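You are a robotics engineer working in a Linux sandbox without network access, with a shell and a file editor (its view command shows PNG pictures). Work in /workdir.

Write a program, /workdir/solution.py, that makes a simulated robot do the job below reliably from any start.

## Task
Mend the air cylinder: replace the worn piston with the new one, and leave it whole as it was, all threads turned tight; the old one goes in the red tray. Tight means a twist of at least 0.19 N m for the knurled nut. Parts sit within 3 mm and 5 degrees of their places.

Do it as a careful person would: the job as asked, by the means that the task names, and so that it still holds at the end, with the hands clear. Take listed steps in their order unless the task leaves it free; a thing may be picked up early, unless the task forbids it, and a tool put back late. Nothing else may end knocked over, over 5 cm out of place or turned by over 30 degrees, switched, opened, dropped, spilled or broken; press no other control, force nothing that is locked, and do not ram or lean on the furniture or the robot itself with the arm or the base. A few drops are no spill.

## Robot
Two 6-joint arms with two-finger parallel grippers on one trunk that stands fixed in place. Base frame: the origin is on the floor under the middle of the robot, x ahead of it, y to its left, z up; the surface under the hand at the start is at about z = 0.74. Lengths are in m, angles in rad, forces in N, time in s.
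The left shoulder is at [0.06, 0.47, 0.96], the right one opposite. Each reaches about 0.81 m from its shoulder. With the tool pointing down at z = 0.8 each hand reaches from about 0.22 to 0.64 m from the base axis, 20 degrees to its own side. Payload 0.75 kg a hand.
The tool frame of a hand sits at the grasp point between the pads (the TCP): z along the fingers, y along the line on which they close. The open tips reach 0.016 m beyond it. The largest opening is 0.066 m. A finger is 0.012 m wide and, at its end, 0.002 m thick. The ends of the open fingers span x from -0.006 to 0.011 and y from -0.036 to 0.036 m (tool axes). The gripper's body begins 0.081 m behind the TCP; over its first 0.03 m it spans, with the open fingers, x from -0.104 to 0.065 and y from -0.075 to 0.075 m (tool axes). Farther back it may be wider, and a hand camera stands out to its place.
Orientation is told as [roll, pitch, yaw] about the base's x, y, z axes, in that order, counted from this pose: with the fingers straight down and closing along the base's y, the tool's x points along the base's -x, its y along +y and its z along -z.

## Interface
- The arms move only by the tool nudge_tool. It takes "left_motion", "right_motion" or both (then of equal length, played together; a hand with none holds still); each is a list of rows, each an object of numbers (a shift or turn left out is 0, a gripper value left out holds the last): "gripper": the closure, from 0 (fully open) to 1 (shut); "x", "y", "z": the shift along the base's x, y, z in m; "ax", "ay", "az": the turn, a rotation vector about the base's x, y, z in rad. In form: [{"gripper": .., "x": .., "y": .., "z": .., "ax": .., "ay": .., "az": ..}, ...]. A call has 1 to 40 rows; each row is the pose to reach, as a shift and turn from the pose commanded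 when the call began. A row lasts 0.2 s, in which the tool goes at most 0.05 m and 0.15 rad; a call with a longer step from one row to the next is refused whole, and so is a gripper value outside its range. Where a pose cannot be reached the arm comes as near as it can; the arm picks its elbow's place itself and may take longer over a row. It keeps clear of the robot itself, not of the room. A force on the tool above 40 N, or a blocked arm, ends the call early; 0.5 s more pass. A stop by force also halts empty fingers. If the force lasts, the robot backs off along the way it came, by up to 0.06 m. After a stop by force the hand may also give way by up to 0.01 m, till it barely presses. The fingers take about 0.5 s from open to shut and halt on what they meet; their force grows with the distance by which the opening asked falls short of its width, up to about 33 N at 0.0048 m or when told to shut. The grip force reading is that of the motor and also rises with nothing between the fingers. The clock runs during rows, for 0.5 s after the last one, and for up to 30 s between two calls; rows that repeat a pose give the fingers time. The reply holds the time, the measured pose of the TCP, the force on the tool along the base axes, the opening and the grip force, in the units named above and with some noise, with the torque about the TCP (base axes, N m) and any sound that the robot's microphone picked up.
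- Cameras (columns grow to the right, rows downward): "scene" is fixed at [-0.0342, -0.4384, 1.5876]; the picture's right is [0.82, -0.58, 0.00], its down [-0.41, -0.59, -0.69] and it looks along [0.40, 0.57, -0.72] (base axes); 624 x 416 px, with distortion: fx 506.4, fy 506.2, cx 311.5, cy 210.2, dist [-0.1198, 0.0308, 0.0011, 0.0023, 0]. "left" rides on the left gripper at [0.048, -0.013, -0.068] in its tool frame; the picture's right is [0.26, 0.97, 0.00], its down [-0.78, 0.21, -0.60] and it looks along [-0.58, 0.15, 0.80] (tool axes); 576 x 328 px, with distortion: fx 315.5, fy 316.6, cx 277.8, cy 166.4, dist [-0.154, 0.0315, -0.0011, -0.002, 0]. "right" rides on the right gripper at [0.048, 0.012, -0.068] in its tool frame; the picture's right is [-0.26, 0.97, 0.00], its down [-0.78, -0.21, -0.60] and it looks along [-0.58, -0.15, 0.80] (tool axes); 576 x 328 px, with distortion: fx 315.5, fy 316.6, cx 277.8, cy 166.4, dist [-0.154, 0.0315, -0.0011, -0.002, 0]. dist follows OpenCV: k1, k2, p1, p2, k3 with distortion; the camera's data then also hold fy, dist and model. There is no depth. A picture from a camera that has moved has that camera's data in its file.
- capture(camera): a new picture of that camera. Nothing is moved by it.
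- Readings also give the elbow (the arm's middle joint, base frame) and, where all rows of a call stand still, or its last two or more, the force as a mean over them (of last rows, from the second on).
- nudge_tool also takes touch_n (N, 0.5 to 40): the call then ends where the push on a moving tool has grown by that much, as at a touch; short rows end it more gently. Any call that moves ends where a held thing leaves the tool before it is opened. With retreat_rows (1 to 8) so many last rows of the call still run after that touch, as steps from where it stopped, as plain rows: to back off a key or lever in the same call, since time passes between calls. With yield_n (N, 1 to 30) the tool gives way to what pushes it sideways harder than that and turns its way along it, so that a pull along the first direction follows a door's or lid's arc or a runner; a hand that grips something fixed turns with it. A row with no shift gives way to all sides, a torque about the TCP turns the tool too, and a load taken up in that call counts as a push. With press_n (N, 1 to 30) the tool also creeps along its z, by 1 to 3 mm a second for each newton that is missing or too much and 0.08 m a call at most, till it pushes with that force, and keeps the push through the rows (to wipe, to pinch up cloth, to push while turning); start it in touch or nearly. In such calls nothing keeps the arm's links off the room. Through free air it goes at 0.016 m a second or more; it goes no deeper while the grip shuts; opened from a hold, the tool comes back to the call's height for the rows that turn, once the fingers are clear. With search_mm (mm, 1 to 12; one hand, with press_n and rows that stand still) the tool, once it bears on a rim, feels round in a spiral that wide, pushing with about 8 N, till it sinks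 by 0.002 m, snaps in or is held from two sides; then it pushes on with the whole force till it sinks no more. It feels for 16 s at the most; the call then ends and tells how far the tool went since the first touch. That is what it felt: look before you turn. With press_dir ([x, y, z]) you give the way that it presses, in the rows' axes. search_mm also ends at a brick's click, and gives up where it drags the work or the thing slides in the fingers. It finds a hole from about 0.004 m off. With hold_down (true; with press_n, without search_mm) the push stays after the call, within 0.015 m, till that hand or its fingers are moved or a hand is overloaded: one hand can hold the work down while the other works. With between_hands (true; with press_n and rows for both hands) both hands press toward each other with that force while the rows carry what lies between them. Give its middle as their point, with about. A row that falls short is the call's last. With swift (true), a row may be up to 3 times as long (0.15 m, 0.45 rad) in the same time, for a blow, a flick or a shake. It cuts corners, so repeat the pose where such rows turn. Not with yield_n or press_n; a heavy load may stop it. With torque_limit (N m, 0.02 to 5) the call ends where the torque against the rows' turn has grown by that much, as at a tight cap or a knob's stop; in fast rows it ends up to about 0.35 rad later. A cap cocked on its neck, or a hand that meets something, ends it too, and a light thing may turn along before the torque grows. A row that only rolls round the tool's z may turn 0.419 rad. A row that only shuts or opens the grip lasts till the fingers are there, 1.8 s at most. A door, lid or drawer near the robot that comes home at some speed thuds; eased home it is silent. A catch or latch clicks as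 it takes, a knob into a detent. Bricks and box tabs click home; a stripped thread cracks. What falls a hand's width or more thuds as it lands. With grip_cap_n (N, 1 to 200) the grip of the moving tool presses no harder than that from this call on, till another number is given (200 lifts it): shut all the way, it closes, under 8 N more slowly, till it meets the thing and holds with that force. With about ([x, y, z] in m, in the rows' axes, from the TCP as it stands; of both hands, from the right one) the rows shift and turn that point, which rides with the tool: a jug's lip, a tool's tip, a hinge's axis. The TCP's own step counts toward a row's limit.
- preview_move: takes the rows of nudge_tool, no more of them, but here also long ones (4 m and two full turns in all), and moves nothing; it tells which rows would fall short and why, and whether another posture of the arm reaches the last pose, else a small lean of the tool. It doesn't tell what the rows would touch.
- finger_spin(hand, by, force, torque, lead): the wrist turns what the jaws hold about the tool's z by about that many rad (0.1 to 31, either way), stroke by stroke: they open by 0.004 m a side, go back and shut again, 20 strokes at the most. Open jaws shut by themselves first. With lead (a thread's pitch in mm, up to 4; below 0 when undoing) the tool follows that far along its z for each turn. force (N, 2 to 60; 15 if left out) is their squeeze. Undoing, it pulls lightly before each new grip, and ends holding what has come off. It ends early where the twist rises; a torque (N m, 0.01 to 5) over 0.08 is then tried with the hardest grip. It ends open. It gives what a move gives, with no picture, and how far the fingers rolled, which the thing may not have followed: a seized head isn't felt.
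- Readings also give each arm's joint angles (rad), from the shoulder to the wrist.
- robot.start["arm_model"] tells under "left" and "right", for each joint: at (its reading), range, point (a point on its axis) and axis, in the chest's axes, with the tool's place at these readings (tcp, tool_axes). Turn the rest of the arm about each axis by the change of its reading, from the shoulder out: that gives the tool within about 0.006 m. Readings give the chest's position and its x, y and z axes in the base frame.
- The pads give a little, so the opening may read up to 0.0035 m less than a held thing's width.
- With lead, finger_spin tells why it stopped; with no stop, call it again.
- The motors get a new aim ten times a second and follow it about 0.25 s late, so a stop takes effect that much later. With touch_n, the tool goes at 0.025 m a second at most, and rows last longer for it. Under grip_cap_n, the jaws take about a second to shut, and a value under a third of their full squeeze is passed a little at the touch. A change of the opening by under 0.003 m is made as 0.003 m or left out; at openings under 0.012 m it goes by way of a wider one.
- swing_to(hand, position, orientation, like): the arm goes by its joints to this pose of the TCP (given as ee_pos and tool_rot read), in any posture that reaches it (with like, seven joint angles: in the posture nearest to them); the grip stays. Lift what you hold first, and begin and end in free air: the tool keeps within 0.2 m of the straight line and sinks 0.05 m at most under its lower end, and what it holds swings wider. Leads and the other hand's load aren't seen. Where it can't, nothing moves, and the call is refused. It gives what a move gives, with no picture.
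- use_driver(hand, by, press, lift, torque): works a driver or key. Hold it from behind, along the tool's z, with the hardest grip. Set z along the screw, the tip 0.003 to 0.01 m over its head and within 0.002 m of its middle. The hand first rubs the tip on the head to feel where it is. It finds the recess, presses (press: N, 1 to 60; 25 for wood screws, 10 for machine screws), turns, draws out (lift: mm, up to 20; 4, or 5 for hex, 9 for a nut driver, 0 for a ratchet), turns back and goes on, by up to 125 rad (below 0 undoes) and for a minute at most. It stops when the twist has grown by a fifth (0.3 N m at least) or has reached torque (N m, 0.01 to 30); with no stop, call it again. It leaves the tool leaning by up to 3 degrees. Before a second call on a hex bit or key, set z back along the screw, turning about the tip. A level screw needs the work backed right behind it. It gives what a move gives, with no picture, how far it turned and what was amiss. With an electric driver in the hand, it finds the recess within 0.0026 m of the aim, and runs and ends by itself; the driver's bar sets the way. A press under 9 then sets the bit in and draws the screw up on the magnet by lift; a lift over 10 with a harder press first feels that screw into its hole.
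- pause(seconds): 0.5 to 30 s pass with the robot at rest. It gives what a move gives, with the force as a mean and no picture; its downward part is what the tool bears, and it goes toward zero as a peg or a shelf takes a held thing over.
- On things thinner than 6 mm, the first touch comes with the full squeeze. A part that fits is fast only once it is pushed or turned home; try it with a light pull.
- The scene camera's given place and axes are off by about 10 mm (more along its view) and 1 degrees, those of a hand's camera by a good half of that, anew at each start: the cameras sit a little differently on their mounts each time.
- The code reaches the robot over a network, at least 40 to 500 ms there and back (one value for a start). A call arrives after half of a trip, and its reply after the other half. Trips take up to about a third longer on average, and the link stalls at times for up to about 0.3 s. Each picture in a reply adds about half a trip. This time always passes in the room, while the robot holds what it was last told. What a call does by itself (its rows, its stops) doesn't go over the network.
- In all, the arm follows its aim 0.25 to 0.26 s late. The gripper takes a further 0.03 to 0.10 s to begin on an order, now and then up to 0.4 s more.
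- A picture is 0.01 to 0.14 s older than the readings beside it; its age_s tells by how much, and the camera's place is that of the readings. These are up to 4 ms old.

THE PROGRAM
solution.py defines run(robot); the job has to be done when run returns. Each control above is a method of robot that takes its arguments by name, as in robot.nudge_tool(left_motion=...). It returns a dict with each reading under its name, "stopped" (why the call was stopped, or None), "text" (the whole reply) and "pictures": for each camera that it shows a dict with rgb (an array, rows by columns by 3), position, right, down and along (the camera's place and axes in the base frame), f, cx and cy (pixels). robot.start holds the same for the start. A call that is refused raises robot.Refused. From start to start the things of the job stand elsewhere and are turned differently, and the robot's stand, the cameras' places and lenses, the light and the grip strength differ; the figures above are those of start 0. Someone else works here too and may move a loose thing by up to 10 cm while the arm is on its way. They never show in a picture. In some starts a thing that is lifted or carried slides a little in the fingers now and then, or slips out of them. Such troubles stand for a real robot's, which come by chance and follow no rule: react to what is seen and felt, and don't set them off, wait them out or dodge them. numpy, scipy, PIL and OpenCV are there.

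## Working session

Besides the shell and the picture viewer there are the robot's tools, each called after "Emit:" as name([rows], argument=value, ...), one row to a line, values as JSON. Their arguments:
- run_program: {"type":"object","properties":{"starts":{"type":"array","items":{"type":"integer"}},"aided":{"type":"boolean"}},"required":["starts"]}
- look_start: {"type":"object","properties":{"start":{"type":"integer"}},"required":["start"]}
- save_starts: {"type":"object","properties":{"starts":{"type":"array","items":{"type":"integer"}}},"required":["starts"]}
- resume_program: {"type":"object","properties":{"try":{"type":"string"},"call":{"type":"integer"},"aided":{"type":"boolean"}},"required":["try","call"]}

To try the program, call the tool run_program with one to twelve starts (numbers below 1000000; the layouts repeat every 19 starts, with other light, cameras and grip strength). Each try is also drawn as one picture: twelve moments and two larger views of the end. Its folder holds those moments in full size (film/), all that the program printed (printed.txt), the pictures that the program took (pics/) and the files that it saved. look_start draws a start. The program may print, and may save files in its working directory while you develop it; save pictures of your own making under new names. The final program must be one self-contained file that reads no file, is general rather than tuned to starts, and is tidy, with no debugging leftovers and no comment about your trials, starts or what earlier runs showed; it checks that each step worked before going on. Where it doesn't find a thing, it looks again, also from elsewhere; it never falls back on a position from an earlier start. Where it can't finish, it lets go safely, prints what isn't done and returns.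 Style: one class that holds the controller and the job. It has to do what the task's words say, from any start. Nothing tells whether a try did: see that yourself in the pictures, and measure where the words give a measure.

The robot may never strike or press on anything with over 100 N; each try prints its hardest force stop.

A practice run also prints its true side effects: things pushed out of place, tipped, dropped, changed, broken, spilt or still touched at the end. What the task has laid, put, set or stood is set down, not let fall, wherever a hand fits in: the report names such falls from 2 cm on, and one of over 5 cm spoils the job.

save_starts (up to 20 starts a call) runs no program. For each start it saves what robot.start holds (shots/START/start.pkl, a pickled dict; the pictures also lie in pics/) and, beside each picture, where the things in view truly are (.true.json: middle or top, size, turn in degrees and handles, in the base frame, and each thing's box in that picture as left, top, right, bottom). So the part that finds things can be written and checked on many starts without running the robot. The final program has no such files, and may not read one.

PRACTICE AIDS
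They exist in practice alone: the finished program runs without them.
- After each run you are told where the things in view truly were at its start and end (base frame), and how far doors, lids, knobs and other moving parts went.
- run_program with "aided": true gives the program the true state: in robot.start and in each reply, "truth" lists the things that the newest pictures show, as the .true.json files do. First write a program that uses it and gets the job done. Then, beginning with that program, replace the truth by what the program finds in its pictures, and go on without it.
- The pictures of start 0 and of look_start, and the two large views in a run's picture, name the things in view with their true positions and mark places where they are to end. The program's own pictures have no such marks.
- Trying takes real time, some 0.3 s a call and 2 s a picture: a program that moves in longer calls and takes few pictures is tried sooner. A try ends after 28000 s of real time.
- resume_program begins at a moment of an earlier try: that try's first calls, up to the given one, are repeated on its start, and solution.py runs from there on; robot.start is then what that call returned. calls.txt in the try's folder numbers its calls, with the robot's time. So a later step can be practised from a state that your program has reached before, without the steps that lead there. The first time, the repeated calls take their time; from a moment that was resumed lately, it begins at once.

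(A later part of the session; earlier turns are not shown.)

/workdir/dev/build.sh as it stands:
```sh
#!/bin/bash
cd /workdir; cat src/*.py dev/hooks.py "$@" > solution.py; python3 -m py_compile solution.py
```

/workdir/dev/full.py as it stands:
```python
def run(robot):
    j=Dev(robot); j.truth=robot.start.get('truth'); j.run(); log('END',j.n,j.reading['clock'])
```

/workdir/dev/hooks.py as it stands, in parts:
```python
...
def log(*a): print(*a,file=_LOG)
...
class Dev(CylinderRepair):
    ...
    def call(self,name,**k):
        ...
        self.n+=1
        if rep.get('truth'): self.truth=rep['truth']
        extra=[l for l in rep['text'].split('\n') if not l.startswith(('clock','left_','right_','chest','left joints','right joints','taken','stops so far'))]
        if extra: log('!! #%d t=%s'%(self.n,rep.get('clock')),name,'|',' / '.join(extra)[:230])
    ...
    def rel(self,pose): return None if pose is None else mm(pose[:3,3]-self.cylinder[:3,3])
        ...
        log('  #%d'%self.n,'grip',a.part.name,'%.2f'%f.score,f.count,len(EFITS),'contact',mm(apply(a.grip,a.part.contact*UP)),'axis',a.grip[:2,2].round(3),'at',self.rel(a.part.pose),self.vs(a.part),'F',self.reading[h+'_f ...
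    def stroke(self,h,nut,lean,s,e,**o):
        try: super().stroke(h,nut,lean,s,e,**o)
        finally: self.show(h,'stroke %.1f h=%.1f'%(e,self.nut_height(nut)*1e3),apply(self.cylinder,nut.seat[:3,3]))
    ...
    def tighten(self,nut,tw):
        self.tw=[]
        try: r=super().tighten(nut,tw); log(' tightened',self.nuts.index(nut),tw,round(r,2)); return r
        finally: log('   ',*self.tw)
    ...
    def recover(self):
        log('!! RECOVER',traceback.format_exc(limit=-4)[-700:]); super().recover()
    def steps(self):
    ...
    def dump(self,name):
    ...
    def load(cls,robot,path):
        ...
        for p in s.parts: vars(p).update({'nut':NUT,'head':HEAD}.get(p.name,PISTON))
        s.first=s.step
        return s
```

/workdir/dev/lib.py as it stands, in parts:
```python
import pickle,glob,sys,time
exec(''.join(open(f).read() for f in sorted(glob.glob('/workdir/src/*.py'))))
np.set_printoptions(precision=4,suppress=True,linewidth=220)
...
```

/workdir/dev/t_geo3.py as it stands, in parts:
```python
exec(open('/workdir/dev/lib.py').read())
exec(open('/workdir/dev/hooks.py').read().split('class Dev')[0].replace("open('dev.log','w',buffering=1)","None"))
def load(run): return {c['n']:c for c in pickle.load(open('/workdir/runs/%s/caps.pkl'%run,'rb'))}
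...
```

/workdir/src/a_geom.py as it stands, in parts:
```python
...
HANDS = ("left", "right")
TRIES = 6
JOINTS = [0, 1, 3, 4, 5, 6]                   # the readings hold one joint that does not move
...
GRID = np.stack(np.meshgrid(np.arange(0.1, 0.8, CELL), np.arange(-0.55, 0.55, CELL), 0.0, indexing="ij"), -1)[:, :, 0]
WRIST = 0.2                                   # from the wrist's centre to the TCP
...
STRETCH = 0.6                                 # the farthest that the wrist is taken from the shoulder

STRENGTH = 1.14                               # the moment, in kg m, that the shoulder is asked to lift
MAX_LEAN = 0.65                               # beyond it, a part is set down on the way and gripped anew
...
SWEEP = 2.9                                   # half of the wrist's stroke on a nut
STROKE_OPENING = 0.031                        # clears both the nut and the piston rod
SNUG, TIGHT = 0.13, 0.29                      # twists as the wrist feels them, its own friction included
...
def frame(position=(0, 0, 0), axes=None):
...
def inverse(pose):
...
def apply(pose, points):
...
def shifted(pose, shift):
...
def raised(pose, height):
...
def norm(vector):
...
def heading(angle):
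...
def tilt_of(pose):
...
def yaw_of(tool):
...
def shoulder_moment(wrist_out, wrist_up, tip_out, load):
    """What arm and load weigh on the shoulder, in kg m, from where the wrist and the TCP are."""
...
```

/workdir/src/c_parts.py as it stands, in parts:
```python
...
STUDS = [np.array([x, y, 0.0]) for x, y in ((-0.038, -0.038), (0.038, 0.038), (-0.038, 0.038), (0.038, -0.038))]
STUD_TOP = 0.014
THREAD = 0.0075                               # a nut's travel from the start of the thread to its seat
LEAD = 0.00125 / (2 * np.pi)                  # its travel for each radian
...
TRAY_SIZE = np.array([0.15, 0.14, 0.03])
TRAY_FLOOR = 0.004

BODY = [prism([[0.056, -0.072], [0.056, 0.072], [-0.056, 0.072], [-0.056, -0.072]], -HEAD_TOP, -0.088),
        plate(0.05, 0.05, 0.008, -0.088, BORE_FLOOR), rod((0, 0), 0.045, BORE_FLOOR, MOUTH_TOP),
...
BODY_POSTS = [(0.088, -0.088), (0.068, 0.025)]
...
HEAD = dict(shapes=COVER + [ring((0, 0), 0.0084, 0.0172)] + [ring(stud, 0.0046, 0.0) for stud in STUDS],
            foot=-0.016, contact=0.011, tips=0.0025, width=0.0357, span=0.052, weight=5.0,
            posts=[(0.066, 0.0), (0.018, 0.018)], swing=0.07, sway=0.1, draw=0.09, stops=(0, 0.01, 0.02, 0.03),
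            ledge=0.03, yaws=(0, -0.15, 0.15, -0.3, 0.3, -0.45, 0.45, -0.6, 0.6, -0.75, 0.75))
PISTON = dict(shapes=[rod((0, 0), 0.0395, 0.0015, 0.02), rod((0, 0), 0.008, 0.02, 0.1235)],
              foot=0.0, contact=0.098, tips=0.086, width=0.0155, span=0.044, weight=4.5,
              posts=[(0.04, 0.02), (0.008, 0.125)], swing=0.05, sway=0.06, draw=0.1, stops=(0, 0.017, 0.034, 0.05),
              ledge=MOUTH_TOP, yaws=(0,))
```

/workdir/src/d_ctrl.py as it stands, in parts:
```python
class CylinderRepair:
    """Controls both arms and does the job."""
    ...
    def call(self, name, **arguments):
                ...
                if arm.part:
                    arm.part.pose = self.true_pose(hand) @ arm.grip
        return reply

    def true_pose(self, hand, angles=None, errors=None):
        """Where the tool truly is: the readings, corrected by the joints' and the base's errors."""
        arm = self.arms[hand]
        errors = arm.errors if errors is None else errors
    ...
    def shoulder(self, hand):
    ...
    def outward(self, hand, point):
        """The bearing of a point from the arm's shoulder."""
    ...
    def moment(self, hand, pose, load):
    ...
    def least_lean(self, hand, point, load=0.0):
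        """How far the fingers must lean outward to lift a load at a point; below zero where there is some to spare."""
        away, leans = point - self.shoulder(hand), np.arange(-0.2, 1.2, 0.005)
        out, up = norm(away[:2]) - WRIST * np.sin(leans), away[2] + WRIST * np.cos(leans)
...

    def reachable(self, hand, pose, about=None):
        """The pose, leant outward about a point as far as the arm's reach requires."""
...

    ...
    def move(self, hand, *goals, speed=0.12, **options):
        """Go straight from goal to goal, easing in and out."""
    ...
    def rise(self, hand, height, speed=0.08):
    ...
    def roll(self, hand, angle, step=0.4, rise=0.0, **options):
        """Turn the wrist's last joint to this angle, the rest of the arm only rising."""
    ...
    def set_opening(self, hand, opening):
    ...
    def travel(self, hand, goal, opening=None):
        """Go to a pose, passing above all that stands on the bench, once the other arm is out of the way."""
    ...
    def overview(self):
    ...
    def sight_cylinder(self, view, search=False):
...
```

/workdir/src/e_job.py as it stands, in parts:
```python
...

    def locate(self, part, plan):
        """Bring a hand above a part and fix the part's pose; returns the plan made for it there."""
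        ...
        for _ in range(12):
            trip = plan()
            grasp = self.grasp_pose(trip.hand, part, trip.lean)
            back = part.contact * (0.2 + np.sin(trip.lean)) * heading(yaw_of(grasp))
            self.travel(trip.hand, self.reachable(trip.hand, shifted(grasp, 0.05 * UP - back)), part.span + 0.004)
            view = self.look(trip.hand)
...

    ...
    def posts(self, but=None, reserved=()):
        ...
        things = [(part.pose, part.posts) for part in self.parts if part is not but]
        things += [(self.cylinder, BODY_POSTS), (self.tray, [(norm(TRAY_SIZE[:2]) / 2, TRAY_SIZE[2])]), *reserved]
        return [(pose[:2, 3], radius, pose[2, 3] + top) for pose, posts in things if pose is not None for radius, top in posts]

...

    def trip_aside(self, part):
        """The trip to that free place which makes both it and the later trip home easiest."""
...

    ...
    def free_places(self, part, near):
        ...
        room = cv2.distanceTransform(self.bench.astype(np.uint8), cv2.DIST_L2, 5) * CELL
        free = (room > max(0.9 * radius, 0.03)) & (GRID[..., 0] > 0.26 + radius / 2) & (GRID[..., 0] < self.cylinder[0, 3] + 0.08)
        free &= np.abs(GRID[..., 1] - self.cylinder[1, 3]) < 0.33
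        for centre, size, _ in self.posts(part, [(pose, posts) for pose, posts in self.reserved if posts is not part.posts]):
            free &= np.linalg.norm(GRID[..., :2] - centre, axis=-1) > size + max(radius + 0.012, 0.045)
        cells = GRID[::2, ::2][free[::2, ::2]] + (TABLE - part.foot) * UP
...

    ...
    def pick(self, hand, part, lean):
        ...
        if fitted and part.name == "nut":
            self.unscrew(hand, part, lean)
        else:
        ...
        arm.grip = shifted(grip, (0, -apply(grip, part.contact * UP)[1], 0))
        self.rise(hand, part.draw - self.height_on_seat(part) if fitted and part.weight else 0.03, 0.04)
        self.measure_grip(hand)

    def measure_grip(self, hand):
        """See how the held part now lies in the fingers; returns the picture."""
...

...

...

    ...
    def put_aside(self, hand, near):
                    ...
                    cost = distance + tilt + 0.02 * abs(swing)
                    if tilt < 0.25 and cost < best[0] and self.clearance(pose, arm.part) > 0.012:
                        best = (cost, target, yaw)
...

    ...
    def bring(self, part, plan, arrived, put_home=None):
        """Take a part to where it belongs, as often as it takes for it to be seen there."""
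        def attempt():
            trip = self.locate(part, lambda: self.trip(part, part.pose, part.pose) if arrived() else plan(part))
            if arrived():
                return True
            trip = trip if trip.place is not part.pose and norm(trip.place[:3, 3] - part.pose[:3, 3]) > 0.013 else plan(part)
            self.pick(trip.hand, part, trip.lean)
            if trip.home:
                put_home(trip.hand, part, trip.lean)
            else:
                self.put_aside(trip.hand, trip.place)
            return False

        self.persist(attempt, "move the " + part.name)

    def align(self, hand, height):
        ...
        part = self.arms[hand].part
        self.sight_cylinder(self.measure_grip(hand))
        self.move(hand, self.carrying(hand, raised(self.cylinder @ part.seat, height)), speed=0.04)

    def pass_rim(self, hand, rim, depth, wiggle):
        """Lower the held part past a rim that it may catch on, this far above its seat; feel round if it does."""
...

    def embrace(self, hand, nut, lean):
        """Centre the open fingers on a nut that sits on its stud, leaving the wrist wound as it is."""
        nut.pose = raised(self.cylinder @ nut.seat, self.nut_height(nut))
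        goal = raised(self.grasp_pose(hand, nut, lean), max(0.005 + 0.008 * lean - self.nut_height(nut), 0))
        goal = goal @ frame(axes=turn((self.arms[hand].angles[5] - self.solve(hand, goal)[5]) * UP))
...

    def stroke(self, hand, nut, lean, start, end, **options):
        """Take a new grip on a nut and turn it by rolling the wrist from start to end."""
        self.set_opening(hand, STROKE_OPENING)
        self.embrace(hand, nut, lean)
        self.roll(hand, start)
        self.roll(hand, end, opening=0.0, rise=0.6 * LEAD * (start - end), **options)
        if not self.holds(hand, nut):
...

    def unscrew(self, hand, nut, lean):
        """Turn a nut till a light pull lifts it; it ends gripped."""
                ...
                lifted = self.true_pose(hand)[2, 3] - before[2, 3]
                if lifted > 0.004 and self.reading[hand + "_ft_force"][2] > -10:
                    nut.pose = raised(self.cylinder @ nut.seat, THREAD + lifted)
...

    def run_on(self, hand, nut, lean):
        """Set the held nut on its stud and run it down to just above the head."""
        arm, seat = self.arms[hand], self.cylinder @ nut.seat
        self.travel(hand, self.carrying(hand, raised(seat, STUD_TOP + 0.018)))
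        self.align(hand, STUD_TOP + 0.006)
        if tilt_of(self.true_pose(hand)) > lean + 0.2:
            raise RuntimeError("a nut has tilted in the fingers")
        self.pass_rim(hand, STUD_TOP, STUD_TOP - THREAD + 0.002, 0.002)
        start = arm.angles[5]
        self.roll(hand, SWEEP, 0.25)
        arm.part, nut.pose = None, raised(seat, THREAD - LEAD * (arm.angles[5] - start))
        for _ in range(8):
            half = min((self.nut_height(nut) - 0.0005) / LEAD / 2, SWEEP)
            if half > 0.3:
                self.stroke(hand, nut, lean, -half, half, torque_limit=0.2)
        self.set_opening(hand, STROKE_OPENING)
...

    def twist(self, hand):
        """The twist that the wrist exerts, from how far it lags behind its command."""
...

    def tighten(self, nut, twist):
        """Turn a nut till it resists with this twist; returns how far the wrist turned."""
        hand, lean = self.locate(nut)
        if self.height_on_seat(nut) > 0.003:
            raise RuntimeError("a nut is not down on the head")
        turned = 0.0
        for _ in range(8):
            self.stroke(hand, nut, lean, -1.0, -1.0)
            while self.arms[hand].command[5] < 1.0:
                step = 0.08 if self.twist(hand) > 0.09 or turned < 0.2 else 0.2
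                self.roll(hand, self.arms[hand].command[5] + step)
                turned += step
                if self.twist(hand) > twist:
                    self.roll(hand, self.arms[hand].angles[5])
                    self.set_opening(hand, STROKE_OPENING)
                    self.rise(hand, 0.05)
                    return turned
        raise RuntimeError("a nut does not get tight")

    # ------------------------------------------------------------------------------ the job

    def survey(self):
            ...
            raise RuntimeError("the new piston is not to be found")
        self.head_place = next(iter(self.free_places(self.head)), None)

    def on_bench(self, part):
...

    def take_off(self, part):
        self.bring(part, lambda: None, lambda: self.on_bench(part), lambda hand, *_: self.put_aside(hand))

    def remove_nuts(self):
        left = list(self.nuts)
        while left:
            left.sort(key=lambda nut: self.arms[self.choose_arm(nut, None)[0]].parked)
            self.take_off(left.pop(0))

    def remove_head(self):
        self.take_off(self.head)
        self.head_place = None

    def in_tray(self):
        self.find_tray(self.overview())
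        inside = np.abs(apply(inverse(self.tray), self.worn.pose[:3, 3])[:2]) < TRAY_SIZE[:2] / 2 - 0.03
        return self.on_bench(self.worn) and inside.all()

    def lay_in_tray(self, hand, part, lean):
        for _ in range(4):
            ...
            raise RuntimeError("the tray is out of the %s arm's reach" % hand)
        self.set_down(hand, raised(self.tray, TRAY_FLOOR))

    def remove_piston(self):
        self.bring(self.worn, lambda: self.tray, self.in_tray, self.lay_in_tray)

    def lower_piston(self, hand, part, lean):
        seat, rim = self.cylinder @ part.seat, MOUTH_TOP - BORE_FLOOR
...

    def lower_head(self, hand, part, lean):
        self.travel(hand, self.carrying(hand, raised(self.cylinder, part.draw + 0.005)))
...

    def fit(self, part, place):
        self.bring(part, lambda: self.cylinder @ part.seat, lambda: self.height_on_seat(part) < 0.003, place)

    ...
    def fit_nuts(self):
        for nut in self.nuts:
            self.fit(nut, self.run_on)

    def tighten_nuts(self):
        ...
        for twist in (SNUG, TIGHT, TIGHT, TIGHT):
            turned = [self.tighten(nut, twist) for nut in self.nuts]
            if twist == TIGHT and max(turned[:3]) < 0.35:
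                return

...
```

```bash
cd /workdir && cat > dev/ed.py <<'E'
def sub(p,old,new):
    s=open(p).read(); assert s.count(old)>=1,(p,old); open(p,'w').write(s.replace(old,new))
def cut(p,a,b,new):
    s=open(p).read(); i=s.index(a); k=s.index(b,i+1); open(p,'w').write(s[:i]+new+s[k:])
A,B,C,D,J,H=['/workdir/'+f for f in ('src/a_geom.py','src/b_vision.py','src/c_parts.py','src/d_ctrl.py','src/e_job.py','dev/hooks.py')]
E
python3 - <<'E'
exec(open('dev/ed.py').read())
sub(A,"TRIES = 6","TRIES = 8")
cut(J,"        def attempt():\n            trip = self.locate","        self.persist(attempt, \"move the",'''        def attempt():
            if arrived():
                self.locate(part, self.trip_to_look)
                return arrived()
            trip = self.locate(part, plan)
            if not arrived():
                self.pick(trip.hand, part, trip.lean)
                if trip.home:
                    put_home(trip.hand, part, trip.lean)
                else:
                    self.put_aside(trip.hand, trip.place)
            return False

''')
sub(J,"trip = plan()\n","trip = plan(part)\n")
sub(J,"    def trip_aside(self, part):",'''    def trip_to_look(self, part):
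        return self.trip(part, part.pose, part.pose)

    def trip_aside(self, part):''')
sub(J,"if lifted > 0.004 and","if lifted > 0.0065 and")
cut(J,"    def run_on","    def twist",'''    def run_on(self, hand, nut, lean):
        """Set the held nut on its stud and run it down to just above the head."""
        arm, seat = self.arms[hand], self.cylinder @ nut.seat
        self.travel(hand, self.carrying(hand, raised(seat, STUD_TOP + 0.018)))
        self.align(hand, STUD_TOP + 0.006)
        self.pass_rim(hand, STUD_TOP, STUD_TOP - THREAD + 0.001, 0.002)
        arm.part, nut.pose = None, raised(seat, THREAD)
        for count in range(8):
            half = min((self.nut_height(nut) - 0.0005) / LEAD / 2, SWEEP)
            if half > 0.3:
                self.stroke(hand, nut, lean, -half, half, push=0.01 * (count == 0), torque_limit=0.2)
        self.set_opening(hand, STROKE_OPENING)
        self.rise(hand, 0.05)

''')
sub(J,"def stroke(self, hand, nut, lean, start, end, **options):","def stroke(self, hand, nut, lean, start, end, push=0.0, **options):")
sub(J,"rise=0.6 * LEAD * (start - end), **options)","rise=0.6 * LEAD * (start - end) - push, **options)")
cut(J,"    def tighten(self","    # ------------------------------------------------------------------------------ the job",'''    def tighten(self, nut, twist):
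        """Turn a nut till it resists with this twist, and note how far it gave; tells whether it does."""
        self.fit(nut, self.run_on)
        trip = self.trip_to_look(nut)
        arm, nut.gave = self.arms[trip.hand], 0.0
        for _ in range(8):
            self.stroke(trip.hand, nut, trip.lean, -1.0, -1.0)
            while arm.command[5] < 1.0 and self.twist(trip.hand) < twist:
                step = 0.08 if self.twist(trip.hand) > 0.09 or nut.gave < 0.2 else 0.2
                self.roll(trip.hand, arm.command[5] + step)
                nut.gave += step
            if self.twist(trip.hand) >= twist:
                self.roll(trip.hand, arm.angles[5])
                self.set_opening(trip.hand, STROKE_OPENING)
                self.rise(trip.hand, 0.05)
                return True
        raise RuntimeError("a nut does not get tight")

''')
sub(J,"        self.head_place = next(iter(self.free_places(self.head)), None)\n",'''        for part, plan in ((self.worn, self.trip_home), (self.new, self.trip_home), (self.head, self.trip_aside)):
            with suppress(RuntimeError):
                self.reserved.append((plan(part).place, part.posts))
''')
cut(J,"    def take_off","    def in_tray",'''    def take_off(self, part):
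        self.bring(part, self.trip_aside, lambda: self.on_bench(part))

    def remove_nuts(self):
        left = list(self.nuts)
        while left:
            left.sort(key=lambda nut: self.arms[self.trip_to_look(nut).hand].parked)
            self.take_off(left.pop(0))

    def remove_head(self):
        self.take_off(self.head)
        self.reserved = []

''')
sub(J,'''        self.find_tray(self.overview())
        inside = np.abs(apply(inverse(self.tray), self.worn.pose[:3, 3])[:2]) < TRAY_SIZE[:2] / 2 - 0.03
        return self.on_bench(self.worn) and inside.all()
''','''        if not self.on_bench(self.worn):
            return False
        self.find_tray(self.overview())
        return (np.abs(apply(inverse(self.tray), self.worn.pose[:3, 3])[:2]) < TRAY_SIZE[:2] / 2 - 0.03).all()
''')
sub(J,"self.set_down(hand, raised(self.tray, TRAY_FLOOR))","self.set_down(hand, self.home(part))")
sub(J,"self.bring(self.worn, lambda: self.tray, self.in_tray, self.lay_in_tray)","self.bring(self.worn, self.trip_home, self.in_tray, self.lay_in_tray)")
sub(J,"self.bring(part, lambda: self.cylinder @ part.seat, lambda: self.height_on_seat(part) < 0.003, place)","self.bring(part, self.trip_home, lambda: self.height_on_seat(part) < 0.003, place)")
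sub(J,'''            turned = [self.tighten(nut, twist) for nut in self.nuts]
            if twist == TIGHT and max(turned[:3]) < 0.35:''','''            for nut in self.nuts:
                self.persist(lambda: self.tighten(nut, twist), "tighten a nut")
            if twist == TIGHT and max(nut.gave for nut in self.nuts[:3]) < 0.35:''')
sub(J,'''        self.sight_cylinder(self.measure_grip(hand))
''','''        self.sight_cylinder(self.measure_grip(hand))
        if tilt_of(self.carrying(hand, raised(self.cylinder @ part.seat, height)) @ self.arms[hand].grip) > 0.1:
            raise RuntimeError("the %s has tilted in the fingers" % part.name)
''')
# hooks
cut(H,"    def locate(self","    def measure_grip",'''    def locate(self,part,plan):
        t=super().locate(part,plan); log(' #%d'%self.n,'located',part.name,t.hand,'lean %.2f'%t.lean,'home' if t.home else self.rel(t.place)); self.dump('l%d'%self.n); return t
''')
sub(H,"log(' tightened',self.nuts.index(nut),tw,round(r,2))","log(' tightened',self.nuts.index(nut),tw,round(nut.gave,2))")
sub(H,"log('!! RECOVER',traceback.format_exc(limit=-4)[-700:]); super().recover()","e=sys.exc_info(); log('!! RECOVER',e[1],'|',' '.join(f.name for f in traceback.extract_tb(e[2]))); super().recover()")
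sub(H,"import pickle,","import sys, pickle,")
sub(H,"        if rep.get('truth'): self.truth=rep['truth']\n","        if rep.get('truth'): self.truth=rep['truth']\n")
sub(H,"        s.first=s.step\n","        s.first=s.step\n        s.reserved=[(p,(HEAD if len(q)==2 and q[0][0]>.05 else PISTON)['posts']) for p,q in s.reserved]\n")
E
cat > /tmp/a.py <<'E'
exec(open('/workdir/dev/lib.py').read())
L={0:((.326,-.01),(.231,.255),(.376,.187)),1:((.476,-.11),(.387,.104),(.547,.096)),2:((.376,-.16),(.51,-.178),(.381,.081)),3:((.426,-.01),(.333,.22),(.52,.146)),4:((.426,.04),(.347,.23),(.505,.247)),5:((.376,-.16),(.292,.015),(.458,.03)),6:((.426,-.01),(.332,.175),(.489,.154)),7:((.426,.04),(.336,.238),(.542,.246)),8:((.426,-.06),(.332,.173),(.495,.106)),9:((.426,-.06),(.337,.173),(.495,.14)),10:((.426,-.11),(.323,.053),(.496,.083)),11:((.476,-.16),(.393,.075),(.564,-.002)),12:((.476,-.11),(.39,.05),(.534,.056)),13:((.426,-.11),(.336,.075),(.504,.082)),14:((.426,-.11),(.335,.098),(.494,.057)),15:((.426,-.11),(.361,.038),(.511,.06)),16:((.426,-.01),(.346,.168),(.506,.171)),17:((.376,-.06),(.509,-.154),(.373,.178)),18:((.426,-.06),(.573,-.095),(.529,.162))}
for k,(c,p,t) in L.items():
    j=CylinderRepair(Record(start=pickle.load(open('/workdir/shots/%d/start.pkl'%k,'rb'))))
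    j.cylinder=frame((*c,.838)); j.tray=frame((*t,.74))
    for q in j.parts: q.pose=j.cylinder@q.seat
    j.new.pose=frame((*p,.74)); j.bench=(GRID[...,0]>c[0]-.14)&(GRID[...,1]>c[1]-.25)&(GRID[...,1]<c[1]+.37)&(GRID[...,0]<c[0]+.19)
    t0=time.time(); out=[]
    def d(t): return '%s%.2f%s'%(t.hand[0],t.lean,'H' if t.home else '(%d,%d)'%tuple(j.cylinder[:2,3]*0+1e3*(t.place[:2,3]-j.cylinder[:2,3])))
    for part,plan in ((j.worn,j.trip_home),(j.new,j.trip_home),(j.head,j.trip_aside)): j.reserved.append((plan(part).place,part.posts))
    for part in j.nuts+[j.head]:
        t=j.trip_aside(part); out.append(d(t)); part.pose=t.place
    j.reserved=[]
    for part in (j.worn,j.new,j.head,*j.nuts):
        out.append('|')
        for _ in range(4):
            t=j.trip_home(part); out.append(d(t)); part.pose=t.place
            if t.home: break
    print(k,*out,'%.0fs'%(time.time()-t0))
E
python3 /tmp/a.py
```

```text
Traceback (most recent call last):
  File "/tmp/a.py", line 12, in <module>
    t=j.trip_aside(part); out.append(d(t)); part.pose=t.place
  File "<string>", line 1081, in trip_aside
RuntimeError: there is no free place for the nut
```

```bash
cd /workdir && python3 - <<'E'
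exec(open('dev/ed.py').read())
sub(J,"self.cylinder[0, 3] + 0.08)","self.cylinder[0, 3] + 0.1)")
sub(J,"max(radius + 0.012, 0.045)","max(radius + 0.01, 0.036)")
sub(J,"self.clearance(pose, arm.part) > 0.012","self.clearance(pose, arm.part) > 0.008")
E
python3 /tmp/a.py
```

```text
0 r0.00(74,-99) r0.00(84,-149) r0.00(74,-199) l0.07(-35,320) r0.12(-15,-169) | l0.15H | l0.15H | r0.12H | r0.00H | r0.00H | r0.00H | l0.07H 0s
1 r0.00(64,-109) r0.09(-105,-69) r0.00(54,-159) r0.00(44,-209) r0.27(-45,-159) | r0.17(-85,120) l0.32H | l0.00(-95,100) r0.27H | r0.27H | r0.00H | r0.09H | r0.00H | r0.00H 1s
2 r0.00(-105,70) r0.00(-105,-69) r0.00(44,-119) r0.00(-65,110) r0.00(-45,-159) | r0.25H | r0.08H | r0.00H | r0.00H | r0.00H | r0.00H | r0.00H 0s
3 r0.00(54,-119) l0.06(-45,160) l0.00(-5,260) r0.00(-105,-69) r0.64(-45,-159) | r0.49(-95,100) l0.00H | l0.65H | r0.64H | r0.00H | l0.06H | l0.00H | r0.00H 1s
4 l0.00(-75,100) l0.00(-65,270) l0.00(-105,300) r0.17(54,-119) l0.40(-45,-159) | l0.28H | l0.28H | r1.50H | l0.00H | l0.00H | l0.00H | r0.17H 1s
5 r0.00(44,-119) r0.00(-105,-69) r0.00(-105,70) r0.00(94,-89) r0.00(-45,-159) | r0.25H | r0.09H | r0.00H | r0.00H | r0.00H | r0.00H | r0.00H 1s
6 r0.00(-105,-69) l0.06(-95,80) l0.00(24,300) r0.00(44,-119) r0.64(-45,-159) | l0.65(-65,280) l0.00H | l0.65H | r0.64H | r0.00H | l0.06H | l0.00H | r0.00H 1s
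7 l0.00(-85,90) l0.00(-45,120) l0.00(-105,-69) r0.17(-35,-119) l0.40(-45,310) | l0.28H | l0.28H | l0.40H | l0.00H | l0.00H | l0.00H | r0.17H 1s
8 r0.00(64,-109) r0.08(-105,-69) r0.00(54,-159) r0.00(44,-209) r0.27(-45,-159) | r0.16(-95,100) l0.00H | l0.00(-95,100) r0.42H | r0.27H | r0.00H | r0.08H | r0.00H | r0.00H 1s
9 r0.00(64,-109) r0.08(-105,-69) r0.00(54,-159) r0.00(44,-209) r0.27(-45,-159) | r0.16(-95,100) l0.00H | l0.00(-95,100) r0.42H | r0.27H | r0.00H | r0.08H | r0.00H | r0.00H 1s
10 r0.00(-105,-69) r0.00(44,-119) r0.00(-95,80) r0.00(94,-89) r0.00(-45,-159) | r0.59H | r0.50H | r0.00H | r0.00H | r0.00H | r0.00H | r0.00H 1s
11 r0.00(64,-109) r0.00(-105,-69) r0.00(54,-159) r0.00(44,-209) r0.02(-45,-159) | r0.50H | l0.11(-95,110) r0.01H | r0.02H | r0.00H | r0.00H | r0.00H | r0.00H 1s
12 r0.00(64,-109) r0.08(-105,-69) r0.00(54,-159) r0.00(44,-209) r0.27(-45,-159) | r0.61H | l0.06(-95,100) r0.27H | r0.27H | r0.00H | r0.08H | r0.00H | r0.00H 1s
13 r0.00(64,-109) r0.00(-105,-69) r0.00(54,-159) r0.00(44,-209) r0.00(-45,-159) | r0.61H | l0.00(-95,100) r0.05H | r0.00H | r0.00H | r0.00H | r0.00H | r0.00H 1s
14 r0.00(64,-109) r0.00(-105,-69) r0.00(54,-159) r0.00(44,-209) r0.00(-45,-159) | r0.47H | l0.00(-95,100) r0.06H | r0.00H | r0.00H | r0.00H | r0.00H | r0.00H 1s
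15 r0.00(44,-119) r0.00(-105,-69) r0.00(-105,70) r0.00(94,-89) r0.00(-45,-159) | r0.54H | r0.55H | r0.00H | r0.00H | r0.00H | r0.00H | r0.00H 1s
16 r0.00(-105,-69) l0.06(-95,80) l0.00(24,310) r0.00(44,-119) r0.64(-45,-159) | l0.65(-55,270) l0.00H | l0.65H | r0.64H | r0.00H | l0.06H | l0.00H | r0.00H 1s
17 r0.00(64,-129) r0.00(64,-179) l0.00(64,110) r0.00(-105,-69) r0.01(-45,-159) | r0.00(-95,100) l0.00H | r0.18H | r0.01H | r0.00H | r0.00H | l0.00H | r0.00H 0s
18 r0.00(-85,-89) r0.08(-105,-149) r0.00(-75,-199) r0.00(14,-209) r0.27(94,-139) | r0.16(-95,100) l0.00H | r1.50(-35,-139) r0.16H | r0.27H | r0.00H | r0.08H | r0.00H | r0.00H 2s
```

```bash
cd /workdir && python3 - <<'E'
exec(open('dev/ed.py').read())
sub(A,"STRENGTH = 1.14 ","STRENGTH = 1.16 ")
cut(D,"        away, leans = point","    def reachable",'''        away, leans = point - self.shoulder(hand), np.arange(-0.2, 1.0, 0.005)
        out, up = norm(away[:2]) - WRIST * np.sin(leans), away[2] + WRIST * np.cos(leans)
        excess = np.maximum(np.hypot(out, up) - STRETCH, shoulder_moment(out, up, norm(away[:2]), load) - self.arms[hand].strength)
        return float(leans[excess < 0].min(initial=1.0 + max(excess[-1], 0)))

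''')
sub(J,'''        things += [(self.cylinder, BODY_POSTS), (self.tray, [(norm(TRAY_SIZE[:2]) / 2, TRAY_SIZE[2])]), *reserved]
''','''        things += [(self.cylinder, BODY_POSTS), *reserved]
        if self.tray is not None:
            things += [(self.tray @ frame(corner), TRAY_POSTS) for corner in STUDS]
''')
sub(C,"TRAY_FLOOR = 0.004\n","TRAY_FLOOR = 0.004\nTRAY_POSTS = [(0.048, 0.03)]                  # one in each quarter\n")
sub(J,"np.abs(GRID[..., 1] - self.cylinder[1, 3]) < 0.33","np.abs(GRID[..., 1] - self.cylinder[1, 3]) < 0.35")
sub(J,'''            grasp = self.grasp_pose(trip.hand, part, trip.lean)
            back = part.contact * (0.2 + np.sin(trip.lean)) * heading(yaw_of(grasp))
''','''            grasp = self.grasp_pose(trip.hand, part, min(trip.lean, MAX_LEAN))
            back = part.contact * (0.2 + np.sin(tilt_of(grasp))) * heading(yaw_of(grasp))
''')
sub(J,'''        self.rise(hand, part.draw - self.height_on_seat(part) if fitted and part.weight else 0.03, 0.04)
''','''        pose = self.true_pose(hand)
        nearer = max(self.moment(hand, pose, arm.load) - arm.strength - 0.02, 0) / 2
        if nearer and not fitted:
            self.move(hand, shifted(pose, -nearer * heading(self.outward(hand, pose[:3, 3]))), speed=0.03)
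        self.rise(hand, part.draw - self.height_on_seat(part) if fitted and part.weight else 0.03, 0.04)
''')
E
python3 /tmp/a.py | cut -c1-210
```

```text
0 r0.00(74,-99) r0.00(84,-149) r0.00(74,-199) l0.07(-25,310) r0.05(-15,-169) | l0.09H | l0.09H | r0.05H | r0.00H | r0.00H | r0.00H | l0.07H 0s
1 r0.00(64,-109) r0.09(-105,-69) r0.00(54,-159) r0.00(44,-209) r0.20(-45,-159) | r0.10(-85,120) l0.25H | l0.00(-95,100) r0.20H | r0.20H | r0.00H | r0.09H | r0.00H | r0.00H 1s
2 r0.00(54,-119) r0.00(-105,-69) r0.00(-105,70) r0.00(94,-89) r0.00(-45,-159) | r0.25H | r0.01H | r0.00H | r0.00H | r0.00H | r0.00H | r0.00H 0s
3 r0.00(44,-119) l0.06(-85,90) l0.00(-35,120) r0.00(-105,-69) r0.55(-45,-159) | l0.56H | l0.56H | r0.55H | r0.00H | l0.06H | l0.00H | r0.00H 1s
4 l0.00(-85,90) l0.00(-45,120) l0.00(-105,-69) r0.17(-35,-119) l0.33(-75,310) | l0.21H | l0.21H | l0.33H | l0.00H | l0.00H | l0.00H | r0.17H 1s
5 r0.00(44,-119) r0.00(-105,-69) r0.00(-105,70) r0.00(94,-89) r0.00(-45,-159) | r0.25H | r0.02H | r0.00H | r0.00H | r0.00H | r0.00H | r0.00H 1s
6 r0.00(-105,-69) l0.06(-95,80) l0.00(-55,260) r0.00(44,-119) r0.55(-45,-159) | l0.56H | l0.56H | r0.55H | r0.00H | l0.06H | l0.00H | r0.00H 1s
7 l0.00(-85,90) l0.00(-45,120) l0.00(-5,150) r0.17(-35,-119) l0.33(-45,310) | l0.21H | l0.21H | l0.33H | l0.00H | l0.00H | l0.00H | r0.17H 1s
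8 r0.00(64,-109) r0.08(-105,-69) r0.00(54,-159) r0.00(34,-209) r0.20(-45,-159) | r0.09(-95,100) l0.00H | l0.00(-95,100) r0.34H | r0.20H | r0.00H | r0.08H | r0.00H | r0.00H 1s
9 r0.00(64,-109) r0.08(-105,-69) r0.00(54,-159) r0.00(44,-209) r0.20(-45,-159) | r0.10(-95,100) l0.00H | l0.00(-95,100) r0.34H | r0.20H | r0.00H | r0.08H | r0.00H | r0.00H 1s
10 r0.00(-105,-69) r0.00(44,-119) r0.00(-95,80) r0.00(94,-89) r0.00(-45,-159) | r0.59H | r0.42H | r0.00H | r0.00H | r0.00H | r0.00H | r0.00H 1s
11 r0.00(64,-109) r0.00(-105,-69) r0.00(54,-159) r0.00(34,-209) r0.00(-45,-159) | r0.50H | l0.07(-95,120) r0.01H | r0.00H | r0.00H | r0.00H | r0.00H | r0.00H 1s
12 r0.00(64,-109) r0.08(-105,-69) r0.00(54,-159) r0.00(44,-209) r0.20(-45,-159) | r0.61H | l0.00(-95,100) r0.20H | r0.20H | r0.00H | r0.08H | r0.00H | r0.00H 1s
13 r0.00(64,-109) r0.00(-105,-69) r0.00(54,-159) r0.00(44,-209) r0.00(-45,-159) | r0.61H | l0.00(-95,100) r0.00H | r0.00H | r0.00H | r0.00H | r0.00H | r0.00H 1s
14 r0.00(64,-109) r0.00(-105,-69) r0.00(54,-159) r0.00(44,-209) r0.00(-45,-159) | r0.47H | l0.00(-95,100) r0.00H | r0.00H | r0.00H | r0.00H | r0.00H | r0.00H 1s
15 r0.00(44,-119) r0.00(-105,-69) r0.00(-105,70) r0.00(94,-89) r0.00(-45,-159) | r0.54H | r0.46H | r0.00H | r0.00H | r0.00H | r0.00H | r0.00H 1s
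16 r0.00(-105,-69) l0.06(-95,80) l0.00(-105,250) r0.00(44,-119) r0.55(-45,-159) | l0.56H | l0.56H | r0.55H | r0.00H | l0.06H | l0.00H | r0.00H 1s
17 r0.00(54,-129) r0.00(64,-179) l0.00(64,110) r0.00(-105,-69) r0.00(-45,-159) | r0.00(-95,100) l0.00H | r0.11H | r0.00H | r0.00H | r0.00H | l0.00H | r0.00H 0s
18 r0.00(-95,-79) r0.08(-105,-129) r0.00(-105,-179) r0.00(-55,-209) r0.20(94,-139) | r0.10(-95,100) l0.00H | r1.01(-35,-139) r0.10H | r0.20H | r0.00H | r0.08H | r0.00H | r0.00H 2s
```

```bash
cd /workdir && python3 - <<'E'
exec(open('dev/ed.py').read())
s=open(J).read()
for a,b in (("def embrace(self, hand, nut, lean):","def embrace(self, hand, nut):"),("self.embrace(hand, nut, lean)","self.embrace(hand, nut)"),
 ("def stroke(self, hand, nut, lean, ","def stroke(self, hand, nut, "),("self.stroke(hand, nut, lean, ","self.stroke(hand, nut, "),("self.stroke(trip.hand, nut, trip.lean, ","self.stroke(trip.hand, nut, "),
 ("def unscrew(self, hand, nut, lean):","def unscrew(self, hand, nut):"),("self.unscrew(hand, part, lean)","self.unscrew(hand, part)"),
 ("def run_on(self, hand, nut, lean):","def run_on(self, hand, nut):"),("put_home(trip.hand, part, trip.lean)","put_home(trip.hand, part)"),
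 ("def lay_in_tray(self, hand, part, lean):","def lay_in_tray(self, hand, part):"),("def lower_piston(self, hand, part, lean):","def lower_piston(self, hand, part):"),("def lower_head(self, hand, part, lean):","def lower_head(self, hand, part):"),
 ("        goal = raised(self.grasp_pose(hand, nut, lean), max(","        lean = self.lean_at(hand, nut, nut.pose, True)\n        goal = raised(self.grasp_pose(hand, nut, lean), max(")):
    assert a in s,a; s=s.replace(a,b)
open(J,'w').write(s)
sub(H,"def stroke(self,h,nut,lean,s,e,**o):\n        try: super().stroke(h,nut,lean,s,e,**o)","def stroke(self,h,nut,s,e,**o):\n        try: super().stroke(h,nut,s,e,**o)")
E
dev/build.sh dev/full.py
```

```text
(no output)
```

Emit:
run_program(starts=[13,3,4,18], aided=true)

```text
start 13: the program ran to its end; ended at 612 s after 253 calls; force stops 1, the hardest at 40 N; side effects: none; picture: runs/024_start13/film.png
truly, at the start (base frame, m): new piston middle [0.336, 0.075, 0.802], turned 49.0 degrees; cylinder head middle [0.426, -0.11, 0.839], turned -90.0 degrees; knurled nut middle [0.388, -0.072, 0.846], turned -90.0 degrees; knurled nut middle [0.464, -0.072, 0.846], turned -90.0 degrees; knurled nut middle [0.388, -0.148, 0.846], turned -90.0 degrees; knurled nut middle [0.464, -0.148, 0.846], turned -90.0 degrees; worn piston middle [0.426, -0.11, 0.832], turned -90.0 degrees; red tray top [0.504, 0.082, 0.744], turned -96.0 degrees; red tray middle [0.504, 0.082, 0.755], turned -96.0 degrees; black lead middle [0.388, 0.29, 0.743]; black plug middle [0.512, 0.265, 0.746], turned -90.0 degrees; black lead middle [0.388, 0.39, 0.743]
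truly, at the end (base frame, m): new piston middle [0.336, 0.075, 0.802], turned 49.0 degrees; cylinder head middle [0.426, -0.11, 0.839], turned -90.0 degrees; knurled nut middle [0.41, -0.328, 0.749], turned -142.0 degrees; knurled nut middle [0.292, -0.341, 0.749], turned -114.0 degrees; knurled nut middle [0.44, -0.278, 0.749], turned -110.0 degrees; knurled nut middle [0.471, -0.209, 0.752], turned -170.0 degrees; worn piston middle [0.426, -0.11, 0.832], turned -90.0 degrees; red tray top [0.504, 0.082, 0.744], turned -96.0 degrees; black lead middle [0.388, 0.39, 0.743]; black lead middle [0.388, 0.29, 0.743]; black plug middle [0.512, 0.464, 0.746], turned -90.0 degrees; black plug middle [0.512, 0.415, 0.746], turned -90.0 degrees; black plug middle [0.512, 0.365, 0.746], turned -90.0 degrees; black plug middle [0.512, 0.315, 0.746], turned -90.0 degrees; black plug middle [0.512, 0.265, 0.746], turned -90.0 degrees
Stopped because a place is out of the right arm's reach. Not done: taking off the nuts, lifting off the head, putting the worn piston in the tray, fitting the new piston, fitting the head, running on the nuts, tightening the nuts.

start 3: the program ran to its end; ended at 498 s after 237 calls; force stops 3, the hardest at 43 N; side effects: none; picture: runs/024_start3/film.png
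truly, at the start (base frame, m): new piston middle [0.333, 0.22, 0.802], turned 21.0 degrees; cylinder head middle [0.426, -0.01, 0.839], turned -90.0 degrees; knurled nut middle [0.388, 0.028, 0.846], turned -90.0 degrees; knurled nut middle [0.464, 0.028, 0.846], turned -90.0 degrees; knurled nut middle [0.388, -0.048, 0.846], turned -90.0 degrees; knurled nut middle [0.464, -0.048, 0.846], turned -90.0 degrees; worn piston middle [0.426, -0.01, 0.832], turned -90.0 degrees; red tray top [0.52, 0.146, 0.744], turned 75.0 degrees; red tray middle [0.52, 0.146, 0.755], turned 75.0 degrees; black lead middle [0.388, 0.39, 0.743]; black plug middle [0.512, 0.365, 0.746], turned -90.0 degrees; black plug middle [0.512, 0.415, 0.746], turned -90.0 degrees; black lead middle [0.388, 0.49, 0.743]
truly, at the end (base frame, m): new piston middle [0.333, 0.22, 0.802], turned 21.0 degrees; cylinder head middle [0.426, -0.01, 0.839], turned -90.0 degrees; knurled nut middle [0.388, 0.028, 0.846], turned -90.0 degrees; knurled nut middle [0.464, 0.028, 0.846], turned -120.0 degrees; knurled nut middle [0.287, 0.06, 0.749], turned -82.0 degrees; knurled nut middle [0.43, -0.171, 0.749], turned -106.0 degrees; worn piston middle [0.426, -0.01, 0.832], turned -92.0 degrees; red tray top [0.52, 0.146, 0.744], turned 75.0 degrees; black lead middle [0.388, 0.39, 0.743]; black plug middle [0.512, 0.365, 0.746], turned -90.0 degrees
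Stopped because the fingers came off a nut. Not done: taking off the nuts, lifting off the head, putting the worn piston in the tray, fitting the new piston, fitting the head, running on the nuts, tightening the nuts.

start 4: the program ran to its end; ended at 318 s after 138 calls; force stops 1, the hardest at 40 N; side effects: none; picture: runs/024_start4/film.png
truly, at the start (base frame, m): new piston middle [0.347, 0.23, 0.802], turned 67.0 degrees; cylinder head middle [0.426, 0.04, 0.839], turned -90.0 degrees; knurled nut middle [0.388, 0.078, 0.846], turned -90.0 degrees; knurled nut middle [0.464, 0.078, 0.846], turned -90.0 degrees; knurled nut middle [0.388, 0.002, 0.846], turned -90.0 degrees; knurled nut middle [0.464, 0.002, 0.846], turned -90.0 degrees; worn piston middle [0.426, 0.04, 0.832], turned -90.0 degrees; red tray top [0.505, 0.247, 0.744], turned -102.0 degrees; red tray middle [0.505, 0.247, 0.755], turned -102.0 degrees; black lead middle [0.388, 0.44, 0.743]; black plug middle [0.512, 0.415, 0.746], turned -90.0 degrees; black plug middle [0.512, 0.465, 0.746], turned -90.0 degrees; black lead middle [0.388, 0.54, 0.743]; black plug middle [0.512, 0.515, 0.746], turned -90.0 degrees; black plug middle [0.512, 0.565, 0.746], turned -90.0 degrees; cylinder leaflet middle [0.75, 0.124, 0.873], turned -104.0 degrees
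truly, at the end (base frame, m): new piston middle [0.347, 0.23, 0.802], turned 67.0 degrees; cylinder head middle [0.426, 0.04, 0.839], turned -90.0 degrees; knurled nut middle [0.388, 0.078, 0.846], turned -90.0 degrees; knurled nut middle [0.464, 0.078, 0.846], turned -90.0 degrees; knurled nut middle [0.388, 0.002, 0.846], turned -117.0 degrees; knurled nut middle [0.464, 0.002, 0.846], turned -90.0 degrees; worn piston middle [0.426, 0.04, 0.832], turned -90.0 degrees; red tray top [0.505, 0.247, 0.744], turned -102.0 degrees; black lead middle [0.388, 0.44, 0.743]; black lead middle [0.388, 0.54, 0.743]; black plug middle [0.512, 0.465, 0.746], turned -90.0 degrees; black plug middle [0.512, 0.415, 0.746], turned -90.0 degrees; black plug middle [0.512, 0.515, 0.746], turned -90.0 degrees; black plug middle [0.512, 0.565, 0.746], turned -90.0 degrees; black plug middle [0.512, 0.614, 0.746], turned -90.0 degrees; red tray middle [0.505, 0.247, 0.755], turned -102.0 degrees
Stopped because the fingers came off a nut. Not done: taking off the nuts, lifting off the head, putting the worn piston in the tray, fitting the new piston, fitting the head, running on the nuts, tightening the nuts.

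start 18: the program ran to its end; ended at 1242 s after 590 calls; force stops 1, the hardest at 55 N; side effects: none; picture: runs/024_start18/film.png
truly, at the start (base frame, m): new piston middle [0.573, -0.095, 0.802], turned 171.0 degrees; cylinder head middle [0.426, -0.06, 0.839], turned -90.0 degrees; knurled nut middle [0.388, -0.022, 0.846], turned -90.0 degrees; knurled nut middle [0.464, -0.022, 0.846], turned -90.0 degrees; knurled nut middle [0.388, -0.098, 0.846], turned -90.0 degrees; knurled nut middle [0.464, -0.098, 0.846], turned -90.0 degrees; worn piston middle [0.426, -0.06, 0.832], turned -90.0 degrees; red tray top [0.529, 0.162, 0.744], turned -92.0 degrees; red tray middle [0.529, 0.162, 0.755], turned -92.0 degrees; black lead middle [0.388, 0.34, 0.743]; black plug middle [0.512, 0.315, 0.746], turned -90.0 degrees; black plug middle [0.512, 0.365, 0.746], turned -90.0 degrees; black lead middle [0.388, 0.44, 0.743]
truly, at the end (base frame, m): new piston middle [0.573, -0.095, 0.802], turned 171.0 degrees; cylinder head middle [0.468, -0.219, 0.757], turned -89.0 degrees; knurled nut middle [0.281, 0.084, 0.749], turned -84.0 degrees; knurled nut middle [0.285, 0.0, 0.749], turned 170.0 degrees; knurled nut middle [0.286, -0.13, 0.749], turned -56.0 degrees; knurled nut middle [0.287, -0.211, 0.749], turned -86.0 degrees; worn piston middle [0.408, -0.105, 0.837], turned -21.0 degrees; red tray top [0.529, 0.162, 0.744], turned -92.0 degrees; black lead middle [0.388, 0.34, 0.743]; black plug middle [0.512, 0.365, 0.746], turned -90.0 degrees; black plug middle [0.512, 0.315, 0.746], turned -90.0 degrees
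Stopped because the worn piston is not to be found. Not done: putting the worn piston in the tray, fitting the new piston, fitting the head, running on the nuts, tightening the nuts.
```

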